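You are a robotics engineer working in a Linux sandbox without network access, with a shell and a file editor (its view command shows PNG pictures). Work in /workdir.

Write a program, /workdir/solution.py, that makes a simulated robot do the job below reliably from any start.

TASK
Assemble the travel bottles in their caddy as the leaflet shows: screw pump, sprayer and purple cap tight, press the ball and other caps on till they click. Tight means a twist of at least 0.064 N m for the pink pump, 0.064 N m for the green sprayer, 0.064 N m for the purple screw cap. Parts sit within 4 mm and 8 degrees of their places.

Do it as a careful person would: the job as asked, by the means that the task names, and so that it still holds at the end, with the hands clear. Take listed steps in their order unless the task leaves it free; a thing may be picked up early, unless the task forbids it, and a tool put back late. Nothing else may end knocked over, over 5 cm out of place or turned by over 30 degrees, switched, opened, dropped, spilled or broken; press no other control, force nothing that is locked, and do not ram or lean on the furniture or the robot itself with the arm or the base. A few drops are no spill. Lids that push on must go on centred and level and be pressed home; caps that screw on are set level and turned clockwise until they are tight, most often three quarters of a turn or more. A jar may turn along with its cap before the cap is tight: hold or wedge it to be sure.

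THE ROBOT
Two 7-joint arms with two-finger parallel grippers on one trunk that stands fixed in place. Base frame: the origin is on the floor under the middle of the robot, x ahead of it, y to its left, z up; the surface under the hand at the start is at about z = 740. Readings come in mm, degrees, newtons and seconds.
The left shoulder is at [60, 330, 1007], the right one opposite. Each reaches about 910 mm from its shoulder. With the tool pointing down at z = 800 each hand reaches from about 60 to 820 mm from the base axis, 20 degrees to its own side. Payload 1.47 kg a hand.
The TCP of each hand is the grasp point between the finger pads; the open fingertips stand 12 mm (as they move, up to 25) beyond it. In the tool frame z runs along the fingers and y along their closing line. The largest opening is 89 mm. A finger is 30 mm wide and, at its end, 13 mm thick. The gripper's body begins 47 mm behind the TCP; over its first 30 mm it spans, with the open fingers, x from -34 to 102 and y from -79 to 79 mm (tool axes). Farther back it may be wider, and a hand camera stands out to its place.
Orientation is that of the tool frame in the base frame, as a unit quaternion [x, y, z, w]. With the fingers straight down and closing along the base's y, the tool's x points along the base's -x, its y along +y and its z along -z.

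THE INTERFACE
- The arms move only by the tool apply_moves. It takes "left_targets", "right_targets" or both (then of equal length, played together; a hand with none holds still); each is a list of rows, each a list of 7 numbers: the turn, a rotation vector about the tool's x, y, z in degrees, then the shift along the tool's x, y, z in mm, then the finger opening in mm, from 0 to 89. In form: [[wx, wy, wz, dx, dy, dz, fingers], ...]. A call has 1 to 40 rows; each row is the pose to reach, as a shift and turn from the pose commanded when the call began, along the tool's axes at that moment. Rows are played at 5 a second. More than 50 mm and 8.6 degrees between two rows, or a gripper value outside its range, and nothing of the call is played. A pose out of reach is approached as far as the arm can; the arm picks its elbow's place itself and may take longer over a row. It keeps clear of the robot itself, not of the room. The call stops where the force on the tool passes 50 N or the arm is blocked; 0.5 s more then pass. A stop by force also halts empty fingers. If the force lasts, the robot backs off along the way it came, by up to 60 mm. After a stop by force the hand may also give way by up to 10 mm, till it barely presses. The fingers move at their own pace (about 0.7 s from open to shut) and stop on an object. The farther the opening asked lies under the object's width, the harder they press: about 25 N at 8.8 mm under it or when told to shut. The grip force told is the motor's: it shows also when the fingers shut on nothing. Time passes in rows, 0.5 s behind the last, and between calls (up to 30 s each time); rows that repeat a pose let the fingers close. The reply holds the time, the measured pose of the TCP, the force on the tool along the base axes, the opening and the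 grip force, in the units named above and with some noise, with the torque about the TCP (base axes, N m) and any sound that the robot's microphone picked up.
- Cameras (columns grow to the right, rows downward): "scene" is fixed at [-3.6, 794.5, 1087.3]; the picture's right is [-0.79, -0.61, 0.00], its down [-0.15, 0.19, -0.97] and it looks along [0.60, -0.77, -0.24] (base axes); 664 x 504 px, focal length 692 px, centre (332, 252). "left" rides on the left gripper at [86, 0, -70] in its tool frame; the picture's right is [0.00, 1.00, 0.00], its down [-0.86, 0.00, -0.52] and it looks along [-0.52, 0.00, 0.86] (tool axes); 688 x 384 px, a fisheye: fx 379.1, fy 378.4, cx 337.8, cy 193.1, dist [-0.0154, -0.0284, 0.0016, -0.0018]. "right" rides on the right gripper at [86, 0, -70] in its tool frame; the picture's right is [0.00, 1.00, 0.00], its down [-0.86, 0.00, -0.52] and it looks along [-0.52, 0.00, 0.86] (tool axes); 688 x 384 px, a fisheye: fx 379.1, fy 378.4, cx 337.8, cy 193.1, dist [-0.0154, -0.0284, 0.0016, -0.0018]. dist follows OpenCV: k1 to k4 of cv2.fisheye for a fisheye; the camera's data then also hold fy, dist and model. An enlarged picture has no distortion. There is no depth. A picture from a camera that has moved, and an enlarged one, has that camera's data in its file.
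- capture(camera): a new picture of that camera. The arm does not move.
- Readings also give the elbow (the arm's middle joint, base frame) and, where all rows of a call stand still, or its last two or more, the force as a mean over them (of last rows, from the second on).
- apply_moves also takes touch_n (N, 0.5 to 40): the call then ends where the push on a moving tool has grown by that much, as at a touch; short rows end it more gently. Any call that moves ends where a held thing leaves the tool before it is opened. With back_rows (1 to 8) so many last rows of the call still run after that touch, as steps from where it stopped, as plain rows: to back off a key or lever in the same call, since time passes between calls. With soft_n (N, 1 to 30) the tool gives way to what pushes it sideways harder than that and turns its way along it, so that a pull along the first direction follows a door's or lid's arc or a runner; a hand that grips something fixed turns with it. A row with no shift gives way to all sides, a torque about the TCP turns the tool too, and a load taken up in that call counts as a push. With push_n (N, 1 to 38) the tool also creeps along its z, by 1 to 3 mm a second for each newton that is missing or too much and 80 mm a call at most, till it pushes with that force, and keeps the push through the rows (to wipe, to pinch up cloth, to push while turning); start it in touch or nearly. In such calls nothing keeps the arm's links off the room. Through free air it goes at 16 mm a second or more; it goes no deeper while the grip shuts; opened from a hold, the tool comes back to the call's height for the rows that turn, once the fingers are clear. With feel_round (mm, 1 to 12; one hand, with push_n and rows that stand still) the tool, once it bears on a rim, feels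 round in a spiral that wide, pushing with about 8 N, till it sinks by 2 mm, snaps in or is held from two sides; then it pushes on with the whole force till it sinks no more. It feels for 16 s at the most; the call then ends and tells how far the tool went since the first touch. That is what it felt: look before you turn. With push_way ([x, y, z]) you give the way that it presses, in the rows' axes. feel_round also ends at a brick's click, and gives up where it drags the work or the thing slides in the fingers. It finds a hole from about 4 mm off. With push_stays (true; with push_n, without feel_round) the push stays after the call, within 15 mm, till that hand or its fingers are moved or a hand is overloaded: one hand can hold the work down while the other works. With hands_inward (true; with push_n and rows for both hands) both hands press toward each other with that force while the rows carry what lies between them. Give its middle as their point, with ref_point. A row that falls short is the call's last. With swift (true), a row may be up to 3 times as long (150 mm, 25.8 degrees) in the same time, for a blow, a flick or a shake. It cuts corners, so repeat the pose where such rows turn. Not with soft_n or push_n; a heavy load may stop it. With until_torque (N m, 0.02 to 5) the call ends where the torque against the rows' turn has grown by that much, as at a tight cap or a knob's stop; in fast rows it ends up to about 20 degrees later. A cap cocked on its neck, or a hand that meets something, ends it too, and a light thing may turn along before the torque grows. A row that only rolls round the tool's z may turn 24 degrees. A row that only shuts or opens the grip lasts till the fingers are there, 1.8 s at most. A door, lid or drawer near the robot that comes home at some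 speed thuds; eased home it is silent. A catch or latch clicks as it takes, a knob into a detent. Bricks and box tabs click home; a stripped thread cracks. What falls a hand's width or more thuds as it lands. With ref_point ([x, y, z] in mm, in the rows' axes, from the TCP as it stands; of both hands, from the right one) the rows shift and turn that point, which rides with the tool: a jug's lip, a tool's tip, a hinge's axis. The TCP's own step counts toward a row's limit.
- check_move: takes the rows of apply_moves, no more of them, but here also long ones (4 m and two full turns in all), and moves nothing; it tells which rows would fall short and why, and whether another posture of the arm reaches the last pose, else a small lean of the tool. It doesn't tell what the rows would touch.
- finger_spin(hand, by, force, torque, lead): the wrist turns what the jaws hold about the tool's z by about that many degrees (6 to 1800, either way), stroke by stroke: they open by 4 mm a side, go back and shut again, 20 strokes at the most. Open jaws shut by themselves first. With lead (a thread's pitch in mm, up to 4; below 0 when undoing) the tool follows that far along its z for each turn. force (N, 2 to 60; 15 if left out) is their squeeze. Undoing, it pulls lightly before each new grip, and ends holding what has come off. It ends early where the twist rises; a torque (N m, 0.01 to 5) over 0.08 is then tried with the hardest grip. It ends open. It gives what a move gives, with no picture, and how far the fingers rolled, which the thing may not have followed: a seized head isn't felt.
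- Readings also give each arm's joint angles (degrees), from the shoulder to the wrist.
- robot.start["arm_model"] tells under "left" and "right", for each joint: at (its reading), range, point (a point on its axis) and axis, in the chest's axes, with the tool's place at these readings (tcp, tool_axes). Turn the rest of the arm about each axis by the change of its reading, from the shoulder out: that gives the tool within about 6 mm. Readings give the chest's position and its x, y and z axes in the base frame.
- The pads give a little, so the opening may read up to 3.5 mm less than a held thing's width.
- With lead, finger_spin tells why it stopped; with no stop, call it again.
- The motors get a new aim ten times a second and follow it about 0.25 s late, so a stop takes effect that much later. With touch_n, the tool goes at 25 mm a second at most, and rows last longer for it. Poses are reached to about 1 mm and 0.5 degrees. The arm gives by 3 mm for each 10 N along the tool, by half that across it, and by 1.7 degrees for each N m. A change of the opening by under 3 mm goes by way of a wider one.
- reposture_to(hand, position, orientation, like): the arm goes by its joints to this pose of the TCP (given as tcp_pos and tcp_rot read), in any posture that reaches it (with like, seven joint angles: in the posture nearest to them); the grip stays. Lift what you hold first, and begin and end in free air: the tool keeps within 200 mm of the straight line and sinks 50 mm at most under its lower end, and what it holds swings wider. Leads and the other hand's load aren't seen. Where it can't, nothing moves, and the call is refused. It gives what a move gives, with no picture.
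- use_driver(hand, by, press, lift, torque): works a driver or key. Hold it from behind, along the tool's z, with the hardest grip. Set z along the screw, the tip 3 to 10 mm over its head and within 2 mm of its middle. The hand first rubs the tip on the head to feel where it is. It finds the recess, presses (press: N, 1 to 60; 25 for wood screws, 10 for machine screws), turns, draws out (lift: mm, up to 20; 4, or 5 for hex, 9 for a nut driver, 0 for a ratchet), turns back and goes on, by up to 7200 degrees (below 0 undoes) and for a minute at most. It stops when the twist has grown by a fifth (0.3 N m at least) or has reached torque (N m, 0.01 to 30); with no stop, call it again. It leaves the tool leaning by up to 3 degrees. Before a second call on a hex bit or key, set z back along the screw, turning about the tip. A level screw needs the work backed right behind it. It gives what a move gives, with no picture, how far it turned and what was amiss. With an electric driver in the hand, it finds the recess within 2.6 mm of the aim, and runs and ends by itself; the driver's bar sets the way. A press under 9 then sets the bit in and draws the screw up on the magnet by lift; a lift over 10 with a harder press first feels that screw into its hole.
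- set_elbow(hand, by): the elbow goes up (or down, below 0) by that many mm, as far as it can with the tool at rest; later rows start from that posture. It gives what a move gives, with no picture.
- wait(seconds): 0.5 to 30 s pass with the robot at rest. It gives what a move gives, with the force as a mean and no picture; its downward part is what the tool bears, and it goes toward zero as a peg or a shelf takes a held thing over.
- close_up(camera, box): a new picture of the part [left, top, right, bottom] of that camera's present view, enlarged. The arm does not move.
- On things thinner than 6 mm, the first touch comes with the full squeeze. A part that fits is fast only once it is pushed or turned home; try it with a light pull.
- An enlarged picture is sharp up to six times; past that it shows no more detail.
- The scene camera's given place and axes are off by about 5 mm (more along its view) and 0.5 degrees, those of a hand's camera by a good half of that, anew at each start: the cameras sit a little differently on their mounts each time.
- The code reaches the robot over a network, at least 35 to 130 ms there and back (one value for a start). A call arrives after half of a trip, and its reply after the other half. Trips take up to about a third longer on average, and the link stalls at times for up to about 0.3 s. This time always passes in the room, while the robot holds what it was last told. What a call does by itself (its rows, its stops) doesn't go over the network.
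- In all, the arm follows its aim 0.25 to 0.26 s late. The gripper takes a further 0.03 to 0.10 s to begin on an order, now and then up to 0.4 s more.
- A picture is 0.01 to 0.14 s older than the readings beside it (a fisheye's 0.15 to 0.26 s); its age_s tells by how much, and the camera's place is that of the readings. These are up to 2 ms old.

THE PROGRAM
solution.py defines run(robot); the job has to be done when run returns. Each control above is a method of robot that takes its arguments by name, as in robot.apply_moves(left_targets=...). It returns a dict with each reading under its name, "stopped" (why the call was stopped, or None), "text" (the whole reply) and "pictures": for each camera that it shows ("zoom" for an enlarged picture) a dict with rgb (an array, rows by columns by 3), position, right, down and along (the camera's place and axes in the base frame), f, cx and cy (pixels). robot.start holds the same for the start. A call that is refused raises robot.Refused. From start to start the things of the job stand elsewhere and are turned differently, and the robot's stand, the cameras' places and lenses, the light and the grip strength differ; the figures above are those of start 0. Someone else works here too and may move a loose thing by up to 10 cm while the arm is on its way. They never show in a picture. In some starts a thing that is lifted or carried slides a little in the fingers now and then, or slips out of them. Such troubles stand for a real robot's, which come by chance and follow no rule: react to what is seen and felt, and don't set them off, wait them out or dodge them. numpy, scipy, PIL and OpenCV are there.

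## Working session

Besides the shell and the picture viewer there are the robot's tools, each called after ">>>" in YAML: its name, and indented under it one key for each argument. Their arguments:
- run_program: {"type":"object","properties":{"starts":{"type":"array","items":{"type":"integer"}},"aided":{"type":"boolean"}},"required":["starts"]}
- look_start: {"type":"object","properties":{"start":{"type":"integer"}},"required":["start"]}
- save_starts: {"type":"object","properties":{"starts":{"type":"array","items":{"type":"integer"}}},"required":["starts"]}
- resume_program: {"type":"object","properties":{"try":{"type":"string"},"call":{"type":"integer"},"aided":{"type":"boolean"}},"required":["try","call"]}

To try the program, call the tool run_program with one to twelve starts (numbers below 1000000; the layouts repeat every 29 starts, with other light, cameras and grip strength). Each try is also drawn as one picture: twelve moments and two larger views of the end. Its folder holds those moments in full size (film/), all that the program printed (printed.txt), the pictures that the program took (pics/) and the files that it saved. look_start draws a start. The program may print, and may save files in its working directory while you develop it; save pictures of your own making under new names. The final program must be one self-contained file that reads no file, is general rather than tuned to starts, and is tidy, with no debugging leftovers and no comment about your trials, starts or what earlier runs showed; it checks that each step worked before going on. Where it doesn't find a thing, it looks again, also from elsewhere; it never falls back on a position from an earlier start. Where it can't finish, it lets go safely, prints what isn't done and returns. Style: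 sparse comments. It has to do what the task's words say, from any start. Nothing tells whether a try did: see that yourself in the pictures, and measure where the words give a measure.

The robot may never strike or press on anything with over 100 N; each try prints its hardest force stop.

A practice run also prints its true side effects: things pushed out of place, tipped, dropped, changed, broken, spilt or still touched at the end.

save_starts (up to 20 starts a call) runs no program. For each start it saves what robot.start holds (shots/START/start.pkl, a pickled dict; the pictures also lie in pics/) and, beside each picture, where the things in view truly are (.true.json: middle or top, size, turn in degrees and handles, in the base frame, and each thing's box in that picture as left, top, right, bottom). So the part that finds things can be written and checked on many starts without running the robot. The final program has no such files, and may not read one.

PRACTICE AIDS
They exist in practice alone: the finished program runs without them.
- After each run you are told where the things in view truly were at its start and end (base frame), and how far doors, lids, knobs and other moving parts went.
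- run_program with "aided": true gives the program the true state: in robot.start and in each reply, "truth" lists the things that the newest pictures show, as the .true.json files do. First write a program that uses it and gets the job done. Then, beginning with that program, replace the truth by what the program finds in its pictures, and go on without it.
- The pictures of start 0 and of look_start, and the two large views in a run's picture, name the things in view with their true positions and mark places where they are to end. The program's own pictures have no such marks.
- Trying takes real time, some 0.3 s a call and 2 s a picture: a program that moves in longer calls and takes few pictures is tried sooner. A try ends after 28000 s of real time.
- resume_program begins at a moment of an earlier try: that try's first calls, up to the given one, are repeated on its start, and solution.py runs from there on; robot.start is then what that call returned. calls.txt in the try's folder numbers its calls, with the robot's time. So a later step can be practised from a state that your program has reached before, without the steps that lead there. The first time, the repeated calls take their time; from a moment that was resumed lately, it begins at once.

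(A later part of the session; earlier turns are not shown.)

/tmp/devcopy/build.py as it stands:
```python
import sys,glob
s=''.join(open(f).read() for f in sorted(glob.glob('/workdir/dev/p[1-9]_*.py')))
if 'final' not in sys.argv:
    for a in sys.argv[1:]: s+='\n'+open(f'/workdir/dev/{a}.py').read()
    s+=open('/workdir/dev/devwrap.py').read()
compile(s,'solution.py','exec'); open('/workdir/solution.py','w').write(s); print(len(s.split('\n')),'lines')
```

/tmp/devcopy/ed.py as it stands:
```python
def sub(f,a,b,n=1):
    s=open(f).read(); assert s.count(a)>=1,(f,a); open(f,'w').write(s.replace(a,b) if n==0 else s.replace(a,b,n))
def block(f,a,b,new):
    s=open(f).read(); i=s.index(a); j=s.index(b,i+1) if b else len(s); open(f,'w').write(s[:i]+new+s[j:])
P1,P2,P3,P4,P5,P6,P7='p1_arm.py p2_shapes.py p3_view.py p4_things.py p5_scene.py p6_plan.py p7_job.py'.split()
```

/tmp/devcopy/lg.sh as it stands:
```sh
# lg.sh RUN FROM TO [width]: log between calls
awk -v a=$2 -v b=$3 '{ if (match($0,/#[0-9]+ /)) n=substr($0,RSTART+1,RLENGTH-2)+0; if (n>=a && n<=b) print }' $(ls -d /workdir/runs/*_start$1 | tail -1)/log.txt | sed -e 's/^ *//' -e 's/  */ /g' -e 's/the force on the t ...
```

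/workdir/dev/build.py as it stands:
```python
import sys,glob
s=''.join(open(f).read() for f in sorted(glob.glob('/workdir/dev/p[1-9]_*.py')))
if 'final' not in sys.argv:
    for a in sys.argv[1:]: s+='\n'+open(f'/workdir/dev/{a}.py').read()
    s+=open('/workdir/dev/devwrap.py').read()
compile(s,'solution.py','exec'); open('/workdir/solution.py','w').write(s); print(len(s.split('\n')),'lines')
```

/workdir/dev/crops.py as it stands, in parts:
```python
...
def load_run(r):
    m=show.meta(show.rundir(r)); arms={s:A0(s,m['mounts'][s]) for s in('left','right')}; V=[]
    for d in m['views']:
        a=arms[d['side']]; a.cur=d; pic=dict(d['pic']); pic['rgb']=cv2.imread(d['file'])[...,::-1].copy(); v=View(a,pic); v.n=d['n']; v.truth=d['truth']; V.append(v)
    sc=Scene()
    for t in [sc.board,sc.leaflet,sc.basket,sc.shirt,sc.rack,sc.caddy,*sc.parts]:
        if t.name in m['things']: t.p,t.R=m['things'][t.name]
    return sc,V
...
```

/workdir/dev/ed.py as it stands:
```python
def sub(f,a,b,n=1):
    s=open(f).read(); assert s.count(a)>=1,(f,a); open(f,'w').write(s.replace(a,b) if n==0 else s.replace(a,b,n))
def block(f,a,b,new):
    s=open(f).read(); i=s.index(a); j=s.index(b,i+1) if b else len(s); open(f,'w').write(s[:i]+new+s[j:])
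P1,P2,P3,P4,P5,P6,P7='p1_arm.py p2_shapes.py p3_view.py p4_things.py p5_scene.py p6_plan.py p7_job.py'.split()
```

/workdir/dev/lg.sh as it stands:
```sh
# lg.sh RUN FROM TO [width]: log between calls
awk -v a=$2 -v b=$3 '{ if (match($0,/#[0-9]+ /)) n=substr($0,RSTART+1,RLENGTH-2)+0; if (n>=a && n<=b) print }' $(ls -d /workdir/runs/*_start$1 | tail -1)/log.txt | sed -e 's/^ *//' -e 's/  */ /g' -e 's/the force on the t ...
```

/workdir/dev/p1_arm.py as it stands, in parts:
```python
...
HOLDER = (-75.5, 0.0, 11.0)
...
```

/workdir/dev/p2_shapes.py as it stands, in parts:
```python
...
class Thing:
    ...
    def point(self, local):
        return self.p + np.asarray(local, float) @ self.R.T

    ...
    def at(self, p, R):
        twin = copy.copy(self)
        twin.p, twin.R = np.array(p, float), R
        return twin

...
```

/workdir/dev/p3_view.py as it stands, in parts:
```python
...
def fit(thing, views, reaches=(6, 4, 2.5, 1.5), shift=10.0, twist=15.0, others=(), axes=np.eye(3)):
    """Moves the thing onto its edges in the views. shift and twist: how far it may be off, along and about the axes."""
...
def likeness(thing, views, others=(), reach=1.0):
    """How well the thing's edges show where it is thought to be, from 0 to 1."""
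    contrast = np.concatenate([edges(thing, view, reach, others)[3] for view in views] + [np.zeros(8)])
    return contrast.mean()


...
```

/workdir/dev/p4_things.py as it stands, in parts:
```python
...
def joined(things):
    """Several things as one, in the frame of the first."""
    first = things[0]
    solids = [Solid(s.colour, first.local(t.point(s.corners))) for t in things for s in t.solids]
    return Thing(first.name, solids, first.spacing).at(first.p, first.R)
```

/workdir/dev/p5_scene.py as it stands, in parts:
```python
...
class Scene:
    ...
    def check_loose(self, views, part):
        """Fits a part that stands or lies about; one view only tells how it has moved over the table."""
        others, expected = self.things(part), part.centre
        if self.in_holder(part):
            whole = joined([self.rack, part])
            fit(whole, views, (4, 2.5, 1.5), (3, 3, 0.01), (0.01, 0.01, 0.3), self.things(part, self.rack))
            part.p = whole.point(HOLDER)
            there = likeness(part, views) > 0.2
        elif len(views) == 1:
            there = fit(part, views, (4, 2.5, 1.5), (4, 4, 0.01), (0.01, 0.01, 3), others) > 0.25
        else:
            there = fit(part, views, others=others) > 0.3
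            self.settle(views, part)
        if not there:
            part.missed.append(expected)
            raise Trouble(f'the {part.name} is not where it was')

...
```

>>> run_program:
  starts: [252,255,259,244,249,232,233,234]
  aided: true

```text
start 252: the program ran to its end; ended at 1056 s after 852 calls; force stops 0; side effects: none; picture: runs/030_start252/film.png
truly, at the start (base frame, mm): white bottle caddy middle [481.0, 168.0, 762.0], turned -6.0 degrees; pink travel bottle middle [568.0, 258.0, 786.0], turned 46.0 degrees; green travel bottle middle [429.0, 419.0, 778.0], turned 14.0 degrees; purple travel bottle middle [371.0, 249.0, 778.0], turned 127.0 degrees; pink pump middle [454.0, -18.0, 761.0], turned -81.0 degrees; pink bottle cap middle [408.0, -3.0, 762.0], turned 45.0 degrees; green sprayer middle [728.0, 239.0, 754.0], turned 150.0 degrees; green bottle cap middle [524.0, -91.0, 761.0], turned -147.0 degrees; white roller ball middle [620.0, 25.0, 769.0], turned -90.0 degrees; purple screw cap middle [574.0, 90.0, 763.0], turned 162.0 degrees; wooden pump rack middle [620.0, -51.0, 780.0], turned -90.0 degrees; blue felt board middle [535.0, 110.0, 744.0], turned -90.0 degrees; folded lilac t-shirt middle [569.0, -384.0, 769.0], turned -89.0 degrees; folded lilac t-shirt middle [586.0, -379.0, 749.0], turned -91.0 degrees; travel bottle leaflet middle [864.0, 36.0, 873.0], turned -94.0 degrees
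truly, at the end (base frame, mm): white bottle caddy middle [492.0, 162.0, 762.0], turned -7.0 degrees; pink travel bottle middle [433.0, 170.0, 790.0], turned 25.0 degrees; green travel bottle middle [491.0, 163.0, 790.0], turned -26.0 degrees; purple travel bottle middle [550.0, 156.0, 790.0], turned 120.0 degrees; pink pump middle [433.0, 170.0, 810.0], turned -123.0 degrees; pink bottle cap middle [433.0, 170.0, 847.0], turned 70.0 degrees; green sprayer middle [491.0, 163.0, 809.0], turned -121.0 degrees; green bottle cap middle [491.0, 163.0, 846.0], turned -125.0 degrees; purple screw cap middle [550.0, 156.0, 832.0], turned 148.0 degrees; white washing basket middle [625.0, 590.0, 785.0], turned 180.0 degrees; lilac t-shirt middle [648.0, 598.0, 788.0]
TROUBLE 754 the pink cap met something on its way down
Setback: the pink cap met something on its way down.
All parts are in place and fast.
finished 9 calls 852 sim 1055.9 cpu 98

start 255: the program ran to its end; ended at 919 s after 746 calls; force stops 0; side effects: none; picture: runs/030_start255/film.png
truly, at the start (base frame, mm): white bottle caddy middle [307.0, 226.0, 762.0], turned -18.0 degrees; pink travel bottle middle [501.0, 273.0, 786.0], turned -134.0 degrees; green travel bottle middle [588.0, 98.0, 757.0], turned 97.0 degrees; purple travel bottle middle [493.0, 160.0, 786.0], turned 72.0 degrees; pink pump middle [430.0, 141.0, 761.0], turned 32.0 degrees; pink bottle cap middle [297.0, -75.0, 762.0], turned -13.0 degrees; green sprayer middle [309.0, 51.0, 761.0], turned -132.0 degrees; green bottle cap middle [433.0, 83.0, 761.0], turned -12.0 degrees; white roller ball middle [483.0, 24.0, 769.0], turned -88.0 degrees; purple screw cap middle [368.0, -98.0, 763.0], turned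 63.0 degrees; wooden pump rack middle [486.0, -51.0, 780.0], turned -88.0 degrees; travel bottle leaflet middle [724.0, 91.0, 873.0], turned -92.0 degrees; blue felt board middle [394.0, 106.0, 744.0], turned -88.0 degrees; lilac t-shirt middle [498.0, 598.0, 788.0]
truly, at the end (base frame, mm): white bottle caddy middle [327.0, 224.0, 762.0], turned -22.0 degrees; pink travel bottle middle [272.0, 246.0, 790.0], turned -123.0 degrees; green travel bottle middle [326.0, 224.0, 790.0], turned -40.0 degrees; purple travel bottle middle [381.0, 201.0, 790.0], turned 67.0 degrees; pink pump middle [272.0, 246.0, 810.0], turned -144.0 degrees; pink bottle cap middle [272.0, 246.0, 847.0], turned 41.0 degrees; green sprayer middle [326.0, 224.0, 809.0], turned -119.0 degrees; green bottle cap middle [326.0, 224.0, 846.0], turned -10.0 degrees; white roller ball middle [381.0, 201.0, 832.0], turned -64.0 degrees; purple screw cap middle [381.0, 201.0, 832.0], turned 90.0 degrees; lilac t-shirt middle [498.0, 598.0, 788.0]; white washing basket middle [475.0, 590.0, 785.0], turned 180.0 degrees; folded lilac t-shirt middle [419.0, -384.0, 769.0], turned -89.0 degrees; folded lilac t-shirt middle [436.0, -379.0, 749.0], turned -91.0 degrees
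All parts are in place and fast.
finished 9 calls 746 sim 919.1 cpu 77

start 259: the program ran to its end; ended at 988 s after 806 calls; force stops 0; side effects: none; picture: runs/030_start259/film.png
truly, at the start (base frame, mm): white bottle caddy middle [344.0, 134.0, 762.0], turned -18.0 degrees; pink travel bottle middle [507.0, 151.0, 786.0], turned 79.0 degrees; green travel bottle middle [457.0, 314.0, 786.0], turned 142.0 degrees; purple travel bottle middle [419.0, 244.0, 786.0], turned 147.0 degrees; pink pump middle [390.0, -93.0, 761.0], turned -125.0 degrees; pink bottle cap middle [268.0, 52.0, 762.0], turned 95.0 degrees; green sprayer middle [524.0, -230.0, 758.0], turned 83.0 degrees; green bottle cap middle [561.0, 110.0, 753.0], turned -95.0 degrees; white roller ball middle [476.0, -19.0, 769.0], turned -93.0 degrees; purple screw cap middle [304.0, -16.0, 763.0], turned -166.0 degrees; wooden pump rack middle [473.0, -94.0, 780.0], turned -93.0 degrees; blue felt board middle [396.0, 70.0, 744.0], turned -93.0 degrees; travel bottle leaflet middle [721.0, -20.0, 873.0], turned -85.0 degrees; lilac t-shirt middle [498.0, 548.0, 788.0]; white washing basket middle [475.0, 540.0, 785.0], turned 180.0 degrees
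truly, at the end (base frame, mm): white bottle caddy middle [353.0, 129.0, 762.0], turned -19.0 degrees; pink travel bottle middle [296.0, 149.0, 790.0], turned 93.0 degrees; green travel bottle middle [353.0, 130.0, 790.0], turned 106.0 degrees; purple travel bottle middle [410.0, 111.0, 790.0], turned 124.0 degrees; pink pump middle [296.0, 149.0, 810.0], turned -145.0 degrees; pink bottle cap middle [296.0, 149.0, 847.0], turned 126.0 degrees; green sprayer middle [353.0, 130.0, 809.0], turned -30.0 degrees; green bottle cap middle [353.0, 130.0, 846.0], turned 84.0 degrees; white roller ball middle [410.0, 111.0, 832.0], turned -97.0 degrees; purple screw cap middle [410.0, 111.0, 832.0], turned -169.0 degrees; lilac t-shirt middle [498.0, 548.0, 788.0]; white washing basket middle [475.0, 540.0, 785.0], turned 180.0 degrees; folded lilac t-shirt middle [419.0, -434.0, 769.0], turned -89.0 degrees; folded lilac t-shirt middle [436.0, -429.0, 749.0], turned -91.0 degrees
TROUBLE 341 the green sprayer has slipped
Setback: the green sprayer has slipped.
All parts are in place and fast.
finished 9 calls 806 sim 988.0 cpu 90

start 244: the program ran to its end; ended at 845 s after 689 calls; force stops 0; side effects: none; picture: runs/030_start244/film.png
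truly, at the start (base frame, mm): white bottle caddy middle [401.0, 220.0, 762.0], turned 103.0 degrees; pink travel bottle middle [631.0, 166.0, 786.0], turned -56.0 degrees; green travel bottle middle [542.0, 229.0, 786.0], turned 120.0 degrees; purple travel bottle middle [577.0, 334.0, 786.0], turned 70.0 degrees; pink pump middle [394.0, -108.0, 762.0], turned -92.0 degrees; pink bottle cap middle [418.0, -65.0, 762.0], turned 50.0 degrees; green sprayer middle [797.0, -184.0, 758.0], turned -119.0 degrees; green bottle cap middle [687.0, 164.0, 753.0], turned 91.0 degrees; white roller ball middle [616.0, -21.0, 769.0], turned -90.0 degrees; purple screw cap middle [395.0, 17.0, 763.0], turned 167.0 degrees; blue felt board middle [531.0, 64.0, 744.0], turned -90.0 degrees; wooden pump rack middle [616.0, -96.0, 780.0], turned -90.0 degrees
truly, at the end (base frame, mm): white bottle caddy middle [431.0, 219.0, 762.0], turned 103.0 degrees; pink travel bottle middle [445.0, 160.0, 790.0], turned -68.0 degrees; green travel bottle middle [431.0, 219.0, 790.0], turned 92.0 degrees; purple travel bottle middle [417.0, 278.0, 790.0], turned 25.0 degrees; pink pump middle [445.0, 160.0, 810.0], turned -145.0 degrees; pink bottle cap middle [445.0, 160.0, 847.0], turned 59.0 degrees; green sprayer middle [431.0, 219.0, 809.0], turned 68.0 degrees; green bottle cap middle [431.0, 219.0, 846.0], turned 88.0 degrees; white roller ball middle [417.0, 278.0, 832.0], turned -59.0 degrees; purple screw cap middle [417.0, 278.0, 832.0], turned -179.0 degrees; folded lilac t-shirt middle [569.0, -434.0, 769.0], turned -89.0 degrees; white washing basket middle [625.0, 540.0, 785.0], turned -180.0 degrees; lilac t-shirt middle [647.0, 548.0, 788.0]; folded lilac t-shirt middle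 [586.0, -429.0, 749.0], turned -91.0 degrees
All parts are in place and fast.
finished 9 calls 689 sim 844.6 cpu 60

start 249: the program ran to its end; ended at 772 s after 674 calls; force stops 0; side effects: none; picture: runs/030_start249/film.png
truly, at the start (base frame, mm): white bottle caddy middle [614.0, 149.0, 762.0], turned 34.0 degrees; pink travel bottle middle [563.0, 257.0, 786.0], turned 10.0 degrees; green travel bottle middle [412.0, -2.0, 786.0], turned 3.0 degrees; purple travel bottle middle [534.0, 316.0, 786.0], turned 147.0 degrees; pink pump middle [579.0, 39.0, 761.0], turned -168.0 degrees; pink bottle cap middle [422.0, -112.0, 762.0], turned 167.0 degrees; green sprayer middle [397.0, -192.0, 753.0], turned -109.0 degrees; green bottle cap middle [406.0, 131.0, 761.0], turned 155.0 degrees; white roller ball middle [620.0, -25.0, 769.0], turned -90.0 degrees; purple screw cap middle [497.0, -122.0, 763.0], turned -46.0 degrees; wooden pump rack middle [620.0, -100.0, 780.0], turned -90.0 degrees; folded lilac t-shirt middle [569.0, -434.0, 769.0], turned -89.0 degrees; folded lilac t-shirt middle [586.0, -429.0, 749.0], turned -91.0 degrees; blue felt board middle [535.0, 60.0, 744.0], turned -90.0 degrees
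truly, at the end (base frame, mm): white bottle caddy middle [625.0, 148.0, 762.0], turned 33.0 degrees; pink travel bottle middle [575.0, 116.0, 790.0], turned -14.0 degrees; green travel bottle middle [625.0, 148.0, 790.0], turned 38.0 degrees; purple travel bottle middle [675.0, 181.0, 790.0], turned 134.0 degrees; pink pump middle [575.0, 116.0, 810.0], turned -32.0 degrees; pink bottle cap middle [575.0, 116.0, 847.0], turned 180.0 degrees; green sprayer middle [625.0, 148.0, 809.0], turned 157.0 degrees; green bottle cap middle [625.0, 148.0, 846.0], turned 155.0 degrees; white roller ball middle [675.0, 181.0, 832.0], turned -56.0 degrees; purple screw cap middle [675.0, 181.0, 832.0], turned -31.0 degrees; folded lilac t-shirt middle [569.0, -434.0, 769.0], turned -89.0 degrees; white washing basket middle [625.0, 540.0, 785.0], turned -180.0 degrees; lilac t-shirt middle [647.0, 548.0, 788.0]; folded lilac t-shirt middle [586.0, -429.0, 749.0], turned -91.0 degrees
All parts are in place and fast.
finished 9 calls 674 sim 772.3 cpu 56

start 232: the program ran to its end; ended at 847 s after 707 calls; force stops 0; side effects: none; picture: runs/030_start232/film.png
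truly, at the start (base frame, mm): white bottle caddy middle [445.0, 234.0, 762.0], turned -1.0 degrees; pink travel bottle middle [592.0, 358.0, 786.0], turned -120.0 degrees; green travel bottle middle [703.0, 155.0, 759.0], turned 91.0 degrees; purple travel bottle middle [410.0, 19.0, 786.0], turned -157.0 degrees; pink pump middle [406.0, 148.0, 762.0], turned 6.0 degrees; pink bottle cap middle [410.0, 83.0, 762.0], turned 64.0 degrees; green sprayer middle [533.0, -2.0, 760.0], turned -67.0 degrees; green bottle cap middle [556.0, 135.0, 761.0], turned -71.0 degrees; white roller ball middle [604.0, 52.0, 769.0], turned -94.0 degrees; purple screw cap middle [617.0, 187.0, 763.0], turned -42.0 degrees; wooden pump rack middle [599.0, -23.0, 780.0], turned -94.0 degrees; blue felt board middle [524.0, 142.0, 744.0], turned -94.0 degrees; lilac t-shirt middle [647.0, 598.0, 788.0]; white washing basket middle [625.0, 590.0, 785.0], turned -180.0 degrees; folded lilac t-shirt middle [569.0, -384.0, 769.0], turned -89.0 degrees; folded lilac t-shirt middle [586.0, -379.0, 749.0], turned -91.0 degrees
truly, at the end (base frame, mm): white bottle caddy middle [474.0, 233.0, 762.0], turned -1.0 degrees; pink travel bottle middle [414.0, 234.0, 790.0], turned -142.0 degrees; green travel bottle middle [474.0, 233.0, 790.0], turned 132.0 degrees; purple travel bottle middle [533.0, 231.0, 790.0], turned -127.0 degrees; pink pump middle [414.0, 234.0, 810.0], turned -152.0 degrees; pink bottle cap middle [414.0, 234.0, 847.0], turned 55.0 degrees; green sprayer middle [474.0, 233.0, 809.0], turned 82.0 degrees; green bottle cap middle [474.0, 233.0, 846.0], turned -79.0 degrees; white roller ball middle [533.0, 231.0, 832.0], turned -48.0 degrees; purple screw cap middle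 [533.0, 231.0, 832.0], turned -55.0 degrees; white washing basket middle [625.0, 590.0, 785.0], turned -180.0 degrees; lilac t-shirt middle [647.0, 598.0, 788.0]; folded lilac t-shirt middle [569.0, -384.0, 769.0], turned -89.0 degrees
All parts are in place and fast.
finished 9 calls 707 sim 847.0 cpu 69

start 233: the program ran to its end; ended at 986 s after 784 calls; force stops 0; side effects: none; picture: runs/030_start233/film.png
truly, at the start (base frame, mm): white bottle caddy middle [455.0, 60.0, 762.0], turned -90.0 degrees; pink travel bottle middle [447.0, 377.0, 778.0], turned -173.0 degrees; green travel bottle middle [370.0, 189.0, 786.0], turned -76.0 degrees; purple travel bottle middle [318.0, -24.0, 778.0], turned -149.0 degrees; pink pump middle [486.0, -220.0, 761.0], turned -170.0 degrees; pink bottle cap middle [359.0, 130.0, 762.0], turned -20.0 degrees; green sprayer middle [558.0, 117.0, 761.0], turned -2.0 degrees; green bottle cap middle [581.0, 172.0, 761.0], turned 60.0 degrees; white roller ball middle [570.0, -25.0, 769.0], turned -90.0 degrees; purple screw cap middle [618.0, 26.0, 763.0], turned 155.0 degrees; wooden pump rack middle [570.0, -101.0, 780.0], turned -90.0 degrees; blue felt board middle [485.0, 60.0, 744.0], turned -90.0 degrees; folded lilac t-shirt middle [519.0, -434.0, 769.0], turned -89.0 degrees; folded lilac t-shirt middle [536.0, -429.0, 749.0], turned -91.0 degrees; travel bottle leaflet middle [814.0, 26.0, 873.0], turned -86.0 degrees
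truly, at the end (base frame, mm): white bottle caddy middle [465.0, 61.0, 762.0], turned -89.0 degrees; pink travel bottle middle [465.0, 120.0, 790.0], turned 114.0 degrees; green travel bottle middle [465.0, 61.0, 790.0], turned -95.0 degrees; purple travel bottle middle [465.0, 1.0, 790.0], turned -156.0 degrees; pink pump middle [465.0, 120.0, 810.0], turned -160.0 degrees; pink bottle cap middle [465.0, 120.0, 847.0], turned 1.0 degrees; green sprayer middle [465.0, 61.0, 809.0], turned -145.0 degrees; green bottle cap middle [465.0, 61.0, 846.0], turned 27.0 degrees; white roller ball middle [465.0, 1.0, 832.0], turned -117.0 degrees; purple screw cap middle [465.0, 1.0, 832.0], turned 139.0 degrees; lilac t-shirt middle [598.0, 548.0, 788.0]; folded lilac t-shirt middle [519.0, -434.0, 769.0], turned -89.0 degrees; white washing basket middle [575.0, 540.0, 785.0], turned 180.0 degrees; folded lilac t-shirt middle [536.0, -429.0, 749.0], turned -91.0 degrees
TROUBLE 461 the roller ball is not where it was
Setback: the roller ball is not where it was.
All parts are in place and fast.
finished 9 calls 784 sim 986.1 cpu 77

start 234: the program ran to its end; ended at 849 s after 706 calls; force stops 0; side effects: none; picture: runs/030_start234/film.png
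truly, at the start (base frame, mm): white bottle caddy middle [472.0, 387.0, 762.0], turned 17.0 degrees; pink travel bottle middle [266.0, 236.0, 786.0], turned 15.0 degrees; green travel bottle middle [456.0, 184.0, 786.0], turned 100.0 degrees; purple travel bottle middle [324.0, 53.0, 786.0], turned -103.0 degrees; pink pump middle [298.0, -74.0, 761.0], turned 102.0 degrees; pink bottle cap middle [448.0, 101.0, 762.0], turned 14.0 degrees; green sprayer middle [287.0, -46.0, 766.0], turned -140.0 degrees; green bottle cap middle [214.0, 24.0, 753.0], turned -110.0 degrees; white roller ball middle [475.0, 42.0, 769.0], turned -91.0 degrees; purple screw cap middle [384.0, 133.0, 763.0], turned 88.0 degrees; wooden pump rack middle [473.0, -34.0, 780.0], turned -91.0 degrees; blue felt board middle [391.0, 128.0, 744.0], turned -91.0 degrees; travel bottle leaflet middle [716.0, 130.0, 873.0], turned -91.0 degrees; lilac t-shirt middle [497.0, 598.0, 788.0]; white washing basket middle [475.0, 590.0, 785.0], turned -180.0 degrees; folded lilac t-shirt middle [419.0, -384.0, 769.0], turned -89.0 degrees
truly, at the end (base frame, mm): white bottle caddy middle [471.0, 376.0, 762.0], turned 15.0 degrees; pink travel bottle middle [413.0, 360.0, 790.0], turned 34.0 degrees; green travel bottle middle [471.0, 376.0, 790.0], turned 128.0 degrees; purple travel bottle middle [528.0, 392.0, 790.0], turned -53.0 degrees; pink pump middle [413.0, 360.0, 810.0], turned -164.0 degrees; pink bottle cap middle [413.0, 360.0, 847.0], turned 34.0 degrees; green sprayer middle [471.0, 376.0, 809.0], turned 99.0 degrees; green bottle cap middle [471.0, 376.0, 846.0], turned -25.0 degrees; white roller ball middle [528.0, 392.0, 832.0], turned -37.0 degrees; purple screw cap middle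 [528.0, 392.0, 832.0], turned 141.0 degrees; lilac t-shirt middle [497.0, 598.0, 788.0]; white washing basket middle [475.0, 590.0, 785.0], turned -180.0 degrees; folded lilac t-shirt middle [419.0, -384.0, 769.0], turned -89.0 degrees; folded lilac t-shirt middle [436.0, -379.0, 749.0], turned -91.0 degrees
All parts are in place and fast.
finished 9 calls 706 sim 849.1 cpu 58
```

```bash
cd /workdir/dev; echo 252; bash lg.sh 252 738 756 210 | grep -v "^> "; echo 259; bash lg.sh 259 330 342 210| grep -v "^> "; echo 233; bash lg.sh 233 450 462 210| grep -v "^> "; grep -n "found roller\|found rack" ../runs/030_start233/log.txt
```

```text
252
#739 r 7 t902 [408.9 -5.3 840.1] F [ 0.4 0.8 -0.2] Tz 0.02 w 34.2 g 0.2 j [ 32 12 11 125 -3 43 2] 
fit pink cap [741] like 0.64 moved [ 0. 0.3 -0. ] p[409.9 -4.2 747.7] tilt 0.0 az -3 ERR[ 0.9 -1.2 -0.3] truetilt 0
#742 r 1 t904 [411.2 -2.4 811.8] F [-0.2 -0.2 0.1] Tz -0.01 w 34.2 g 0.0 j [ 32 16 11 126 -5 39 4] 
#743 r 1 {'touch_n': 4.0} t907 [411. -5.1 783.2] F [-0.2 -0.1 0. ] Tz 0.01 w 34.2 g 0.1 j [ 32 19 10 127 -6 35 4] 
#744 r 2 t908 [410.2 -4.6 783.3] F [ 0.2 0. -0.3] Tz 0.0 w 34.2 g 0.0 j [ 32 19 10 127 -6 35 4] 
#745 r 1 t909 [410.2 -4.7 783.3] F [ 0.3 0.6 -0.8] Tz 0.0 w 24.9 g 27.8 j [ 32 19 10 127 -6 35 4] 
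#746 r 1 t910 [410.6 -3.8 788.7] F [ 0.5 0.1 -0.1] Tz -0.01 w 24.9 g 27.8 j [ 32 18 11 126 -6 36 4] 
= way_out (([410.1 -4.4 801.3],yaw43/lean0),([410.1 -4.4 813.8],yaw43/lean0)) cpu 0.1
#747 r 2 {'touch_n': 2.5} t911 [411.1 -3.3 814.9] F [0.4 0.3 0. ] Tz 0.01 w 24.9 g 27.9 j [ 32 15 11 126 -5 40 3] 
= take right cpu 0.2
#750 r 15 t915 [433. 167.3 906.4] F [1.2 0.5 0. ] Tz 0.02 w 24.9 g 28.5 j [43 33 13 82 -8 66 20] 
fit pink cap [752] like 0.54 moved [ 0.1 -0.5 0.2] p[433.2 166.8 871.1] tilt 0.1 az -142 ERR[ 0.3 -0.2 -0.9] truetilt 0
fit pink cap [752] like 0.55 moved [ 0.4 -0.5 -0.4] p[433.4 166.8 871.6] tilt 0.5 az -142 ERR[ 0.5 -0.2 -0.4] truetilt 0
= bring v752 cpu 0.2
fit caddy [733, 737, 752] like 0.51 moved [-0.2 0.1 -0. ] p[492.3 161.5 747.8] tilt 0.0 az -6 ERR[ 1.3 -0.5 -0.2] truetilt 0
fit pink bottle [733, 737, 752] like 0.63 moved [-0. -0. 0.] p[432.6 168.4 751.8] tilt 0.0 az 0 ERR[ 0.6 -1.6 -0.2] truetilt 0
#753 r 1 t918 [432.7 169.2 906.5] F [ 0.4 -0.3 0.6] Tz 0.01 w 24.9 g 28.1 j [43 33 13 82 -8 66 20] 
#754 r 1 {'touch_n': 3.0} t920 [433. 167.8 889.1] F [-1.5 0.2 0.2] Tz 0.02 w 24.9 g 27.8 j [43 34 13 84 -8 63 20] ["stopped in row 1 (right hand): the force on the tool changed by as much as was asked; the comm
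!! TROUBLE the pink cap met something on its way down
#755 l 1 t920 [ 299.5 601.2 1058.7] F [-0.1 0.1 -0.8] Tz 0.03 w 44.9 g 0.0 j [-23 -24 -21 124 -9 80 8] 
#756 r 3 t922 [432. 167.4 957.6] F [ 0.3 -0.7 -0.3] Tz 0.0 w 24.9 g 27.9 j [44 32 14 76 -7 73 19] 
= best_shelf (pink cap,(right)) cpu 8.9
259
#330 l 2 t389 [ 336.3 -101.4 780.7] F [ 0.9 -0.2 -0.7] Tz -0.01 w 34.7 g 0.1 j [ -99 -21 159 132 -159 21 176] 
#331 l 1 t390 [ 336.4 -101.3 780.7] F [-0.1 0.2 -0.3] Tz 0.03 w 24.7 g 25.0 j [ -99 -21 159 132 -159 21 176] 
#332 l 1 t391 [ 336.1 -101.4 786.7] F [-0.5 -0.1 -0.5] Tz 0.03 w 24.7 g 24.8 j [ -98 -20 158 132 -158 20 176] 
= way_out (([ 336.5 -101.6 799.1],yaw-45/lean49),([ 336.5 -101.6 811.6],yaw-45/lean49)) cpu 0.1
#333 l 2 {'touch_n': 2.5} t392 [ 336. -101.3 811.9] F [ 0. -0.2 -0.3] Tz -0.02 w 24.7 g 24.2 j [ -97 -16 156 133 -156 17 171] 
= take left cpu 0.2
#334 l 4 t394 [ 337.5 -102.4 990. ] F [-0.3 -0.3 0.4] Tz -0.02 w 0.0 g 20.7 j [-92 13 146 140 -84 12 85] ['heard: thud']
#335 REPOSTURE left t394 [ 337.9 -101.9 991. ] [-92 13 145 140 -85 12 85] [89.7, 354.9, 1302.7] ['stopped (left hand): the held thing left the tool; the commanded pose is now the measured one']
#337 REPOSTURE left t397 [ 429.7 129.8 1039.9] [-78 28 120 116 -24 80 21] [126.9, 427.8, 1277.1] []
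#339 l 8 t400 [365.8 117.8 912.9] F [ 0.4 -0.2 -0.2] Tz 0.01 w 0.0 g 20.6 j [-13 38 61 98 -19 107 22] 
fit green sprayer [341] like 0.11 moved [-0.1 -0.1 -0. ] p[348.7 129.5 894.5] tilt 0.3 az 145 ERR[ 36.7 263.5 122. ] truetilt 106
fit green sprayer [341] like 0.13 moved [-0.1 -0.2 0.1] p[346.9 130.7 892.5] tilt 0.3 az 145 ERR[ 34.9 264.7 120. ] truetilt 106
= bring v341 cpu 0.1
!! TROUBLE the green sprayer has slipped
#342 l 1 t402 [365.8 117.7 913.3] F [-0.2 0.8 0.4] Tz 0.01 w 24.8 g 0.0 j [-14 38 61 98 -19 107 22] 
233
#451 l 5 t564 [485. 22.4 938.7] F [ 0.5 -0.2 -0.3] Tz 0.0 w 35.0 g 0.1 j [ 20 14 11 105 14 64 7] 
#455 l 6 t567 [437.7 -30. 939.7] F [ 1. 0.3 -0.2] Tz 0.01 w 35.0 g 0.1 j [ 36 14 15 106 -20 66 20] 
= examine (v453,v457) cpu 0.3
fit caddy [453, 457] like 0.54 moved [-0.6 0.3 0. ] p[459.3 56.6 746.8] tilt 0.0 az -89 ERR[-1.7 -1.4 -1.2] truetilt 0
fit purple bottle [453, 457] like 0.66 moved [ 0.1 -0.4 0. ] p[460.1 -3.3 750.8] tilt 0.0 az 0 ERR[-0.9 -0.3 -1.2] truetilt 0
#459 l 6 t571 [568.5 -23.4 843.9] F [ 0.7 -1. 0.3] Tz 0.01 w 24.7 g 0.0 j [ 24 37 14 87 -10 58 -9] 
fit rack [461] like 0.60 moved [-2. 0.7 0. ] p[568.6 -99.8 746.8] tilt 0.0 az -90 ERR[-2.4 1.2 -1.2] truetilt 0
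!! TROUBLE the roller ball is not where it was
#462 l 1 t573 [568.5 -23.5 844.1] F [-0.2 -0.2 0.4] Tz 0.01 w 34.8 g 0.1 j [ 24 37 14 87 -10 58 -9] 
24:     found rack p[ 570.6 -100.5  746.8] tilt 0.0 az -90 ERR[ 0.6  0.5 -1.2] truetilt 0
31:     found roller ball p[570.5 -25.  757.8] tilt 0.0 az 0 ERR[ 0.5 -0.  -0.7] truetilt 0
673:     found rack p[ 570.8 -101.   746.8] tilt 0.0 az -90 ERR[-0.2  0.  -1.2] truetilt 0
680:     found roller ball p[570.8 -25.5 757.8] tilt 0.0 az 0 ERR[-0.2 -0.5 -0.7] truetilt 0
```

```bash
cd /workdir/dev; for s in 252 255 259 244 249 232 233 234; do grep -A1 "check_loose (v[0-9]*) roller" ../runs/030_start$s/log.txt | grep fit | sed 's/^ *//' | cut -c1-130; done; n(){ grep "check_loose (v[0-9]*) roller" ../runs/030_start$1/log.txt | head -1 | sed 's/.*(v\([0-9]*\)).*/\1/'; }; python3 show.py 4 380 s233 461 s252 $(n 252) s255 $(n 255) s249 $(n 249)
```

```text
fit rack [538] like 0.61 moved [-0.8 -0.7  0. ] p[619.8 -51.3 747.8] tilt 0.0 az -90 ERR[-1.2 -0.3 -0.2] truetilt 0
fit rack [529] like 0.61 moved [-1.4 -0.8  0. ] p[485.4 -51.2 747.8] tilt 0.0 az -87 ERR[-0.6 -0.2 -0.2] truetilt 0
fit rack [535] like 0.49 moved [-0.5 -2.1  0. ] p[471.6 -96.9 746.9] tilt 0.0 az -93 ERR[-1.4 -2.9 -1.1] truetilt 0
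fit rack [461] like 0.67 moved [-1.5  1.1  0. ] p[615.  -95.4 746.9] tilt 0.0 az -90 ERR[-1.   1.6 -1.1] truetilt 0
fit rack [438] like 0.54 moved [-1.1  0.4  0. ] p[618.9 -99.6 746.6] tilt 0.0 az -90 ERR[-2.1  0.4 -1.4] truetilt 0
fit rack [484] like 0.62 moved [-0.7  0.6  0. ] p[598.3 -22.5 747.5] tilt 0.0 az -94 ERR[-0.7  0.5 -0.5] truetilt 0
fit rack [461] like 0.60 moved [-2.   0.7  0. ] p[568.6 -99.8 746.8] tilt 0.0 az -90 ERR[-2.4  1.2 -1.2] truetilt 0
fit rack [515] like 0.58 moved [-0.1 -2.   0. ] p[ 570.6 -103.   746.8] tilt 0.0 az -90 ERR[-0.4 -2.  -1.2] truetilt 0
fit rack [473] like 0.37 moved [-2.5  0.6  0. ] p[471.8 -32.4 747.2] tilt 0.0 az -91 ERR[-2.2  0.6 -0.8] truetilt 0
```

View /workdir/dev/v.png

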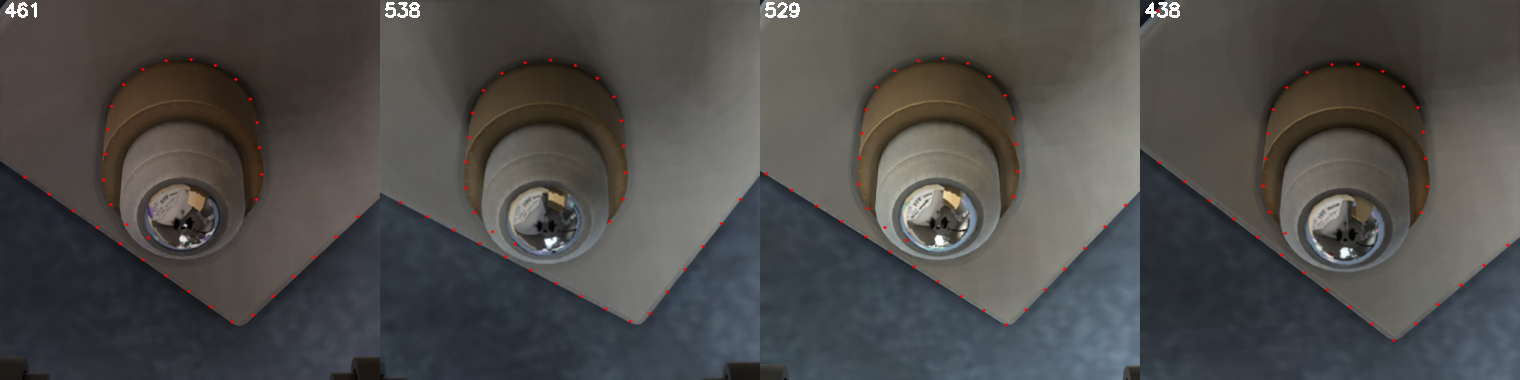

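```bash
cd /workdir/dev; for s in 252 255 259 244 249 232 233 234; do grep -A2 "check_load" ../runs/030_start$s/log.txt | grep "fit roller" | sed 's/^ *//' | cut -c1-130; grep -A30 "> insert .* roller" ../runs/030_start$s/log.txt | grep -c "push_n': 4"; done; cat > t_hold.py <<'EOF'
from crops import *
import re
for s in (252,255,259,244,249,232,233,234):
    run='030_start%d'%s; sc,V=load_run(run); M={v.n:v for v in V}; ball=sc.steps[2][0]; out=[]
    for p in sc.parts: p.p=None
    for m in re.findall(r'check_loose \(([v0-9,]*)\) roller',open('/workdir/runs/%s/log.txt'%run).read()):
        vs=[M[int(x[1:])] for x in m.split(',')]; ball.p,ball.R=sc.rack.point(HOLDER),np.eye(3)
        whole=joined([sc.rack,ball]); fit(whole,vs,(4,2.5,1.5),(3,3,.01),(.01,.01,.3)); ball.p=whole.point(HOLDER); rack=sc.rack.at(whole.p,whole.R)
        out.append('%d: %.2f %.2f %.2f'%(len(vs),likeness(ball,vs),likeness(ball,vs,[rack]),likeness(ball,vs,[rack],1.5)))
    print(s,' | '.join(out))
EOF
python3 t_hold.py
```

```text
fit roller ball [550] like 0.36 moved [-0.  -0.2 -0.1] p[546.4 153.7 860.6] tilt 0.1 az 160 ERR[ 0.4 -0.3 -0.9] truetilt 1
fit roller ball [550] like 0.41 moved [-0.2 -0.4  0.5] p[546.1 153.6 860.1] tilt 0.7 az 160 ERR[ 0.3 -0.5 -1.4] truetilt 1
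3
fit roller ball [539] like 0.35 moved [-0.  -0.2 -0. ] p[376.9 199.8 860.1] tilt 0.1 az 158 ERR[-0.  -0.1 -0.4] truetilt 0
fit roller ball [539] like 0.36 moved [-0.2 -0.3  1.8] p[376.6 199.8 859. ] tilt 0.8 az 158 ERR[-0.2 -0.2 -1.5] truetilt 0
1
fit roller ball [547] like 0.55 moved [ 0.2 -0.  -0.1] p[405.4 108.8 858.8] tilt 0.3 az -128 ERR[-1.6 -2.2 -0.7] truetilt 1
fit roller ball [547] like 0.54 moved [ 0.1 -0.2  0.4] p[405.2 108.4 858.3] tilt 1.9 az -128 ERR[-1.7 -2.3 -1.2] truetilt 1
3
fit roller ball [473] like 0.50 moved [ 0.2 -0.2 -0.3] p[412.3 278.7 857.5] tilt 0.3 az 171 ERR[-1.6 -0.3 -1. ] truetilt 0
fit roller ball [473] like 0.52 moved [-0.1 -0.1  0.9] p[411.7 278.8 856.6] tilt 2.0 az 171 ERR[-1.9 -0.2 -1.9] truetilt 0
1
fit roller ball [451] like 0.51 moved [-0.1 -0.2 -0. ] p[671.2 182.  858.7] tilt 0.3 az 166 ERR[-1.8 -0.1 -1.8] truetilt 1
fit roller ball [451] like 0.54 moved [-0.  -0.3 -1.1] p[671.  182.  858.7] tilt 1.3 az 166 ERR[-1.8 -0.1 -1.8] truetilt 1
1
fit roller ball [494] like 0.44 moved [ 0. -0. -0.] p[526.9 230.7 858.3] tilt 0.2 az 168 ERR[-1.1 -0.3 -1.2] truetilt 0
fit roller ball [494] like 0.47 moved [-0.  -0.1 -0.4] p[526.6 230.7 858. ] tilt 1.6 az 168 ERR[-1.1 -0.4 -1.5] truetilt 0
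1
fit roller ball [527] like 0.48 moved [ 0.2 -0.2 -0. ] p[460.8  -5.2 856.8] tilt 0.2 az -141 ERR[-1.2 -1.2 -1.7] truetilt 1
fit roller ball [527] like 0.51 moved [ 0.3 -0.4  0.6] p[460.8  -5.5 856.4] tilt 1.1 az -141 ERR[-1.1 -1.4 -2.1] truetilt 1
3
fit roller ball [484] like 0.35 moved [ 0.1 -0.  -0.1] p[525.6 389.6 859.1] tilt 0.1 az -173 ERR[-2.4 -0.4 -1.4] truetilt 0
fit roller ball [484] like 0.32 moved [-0.  -0.2  0.8] p[525.4 389.4 858. ] tilt 0.4 az -173 ERR[-2.5 -0.6 -2.5] truetilt 0
3
252 2: 0.28 0.48 0.53 | 1: 0.37 0.48 0.50
255 2: 0.30 0.47 0.51 | 1: 0.31 0.39 0.40
259 2: 0.33 0.51 0.55 | 1: 0.43 0.44 0.46
244 2: 0.46 0.53 0.59 | 1: 0.34 0.44 0.46
249 2: 0.44 0.53 0.58 | 1: 0.34 0.45 0.47
232 2: 0.25 0.45 0.49 | 1: 0.33 0.42 0.47
233 2: 0.23 0.33 0.35 | 1: 0.19 0.27 0.30 | 2: 0.35 0.43 0.47 | 1: 0.48 0.43 0.45
234 2: 0.24 0.36 0.45 | 1: 0.31 0.36 0.37
```

```bash
cd /workdir/dev; cat > ins.py <<'EOF'
import re,glob,sys,collections,numpy as np
np.set_printoptions(precision=1,suppress=True)
res=collections.defaultdict(list)
for d in sorted(sum((glob.glob(f'/workdir/runs/{r}_start*') for r in sys.argv[2:]),[])):
    L=open(d+'/log.txt').read().split('\n')
    for i,l in enumerate(L):
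        m=re.match(r'( *)> insert (\w+) (.*?) *$',l)
        if not m: continue
        n=0; j=i+1
        while j<len(L) and L[j].startswith(m[1]+' '): n+="'push_n': 4" in L[j]; j+=1
        err=lambda s:np.array(re.search(r'ERR\[(.*?)\]',s)[1].split(),float)
        prev=[x for x in L[max(i-12,0):i] if 'ERR' in x]
        held=[x for x in prev if 'fit '+m[3] in x]
        if not held: continue
        res[m[3]].append((d.split('start')[1],n,err(held[0])[:2]-err(prev[-1])[:2],err(held[0]),err(prev[-1])))
for k,v in res.items():
    print(k,collections.Counter(x[1] for x in v).most_common(),'rms',np.sqrt(np.mean([x[2]**2 for x in v],0)))
    if sys.argv[1] in k:
        for x in v: print('   ',*x)
EOF
python3 ins.py ball 026 027 028 030
```

```text
pink bottle [(1, 15)] rms [0.6 0.6]
green bottle [(1, 15)] rms [0.7 0.6]
purple bottle [(1, 17)] rms [0.7 0.6]
pink pump [(1, 14), (5, 1)] rms [1.2 1.1]
green sprayer [(1, 14), (2, 1)] rms [1.2 1.1]
roller ball [(1, 8), (3, 4)] rms [1.2 0.9]
    219 1 [0.6 0.5] [-1.   0.9 -1. ] [-1.6  0.4 -0.9]
    220 1 [-1.6  1.3] [-1.9  0.4 -0.5] [-0.3 -0.9 -0.5]
    222 1 [0.3 1. ] [-1.3  1.6 -0. ] [-1.6  0.6 -0.4]
    223 1 [-0.2  1.5] [-0.2  0.4 -0.1] [-0.  -1.1 -0.3]
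    232 1 [-1.2  0. ] [-1.1 -0.3 -1.2] [ 0.1 -0.3 -0.5]
    233 3 [-2.2  0. ] [-1.2 -1.2 -1.7] [ 1.  -1.2 -1.2]
    234 3 [-2.2  1. ] [-2.4 -0.4 -1.4] [-0.2 -1.4 -0.8]
    244 1 [-1.  -0.4] [-1.6 -0.3 -1. ] [-0.6  0.1 -1.1]
    249 1 [ 0.  -0.5] [-1.8 -0.1 -1.8] [-1.8  0.4 -1.3]
    252 3 [0.5 1.8] [ 0.4 -0.3 -0.9] [-0.1 -2.1 -0.2]
    255 1 [0.1 0.9] [-0.  -0.1 -0.4] [-0.1 -1.  -0.2]
    259 3 [-1.4 -0.2] [-1.6 -2.2 -0.7] [-0.2 -2.  -1.1]
purple screw cap [(1, 10), (0, 1)] rms [0.5 1. ]
green cap [(1, 10)] rms [0.8 1.1]
pink cap [(1, 10), (0, 1)] rms [0.6 1.1]
```

```bash
cd /workdir/dev; python3 - <<'EOF'
from ed import *
sub(P5,"there = likeness(part, views) > 0.2","there = likeness(part, views, [self.rack.at(whole.p, whole.R)], 1.5) > 0.17")
EOF
python3 build.py; mkdir -p bak/v30; cp p[1-7]_*.py bak/v30/; df -h /workdir | tail -1; du -sh ../runs
```

```text
1986 lines
/dev/vda        252G  2.5G   79G   4% /
855M	../runs
```

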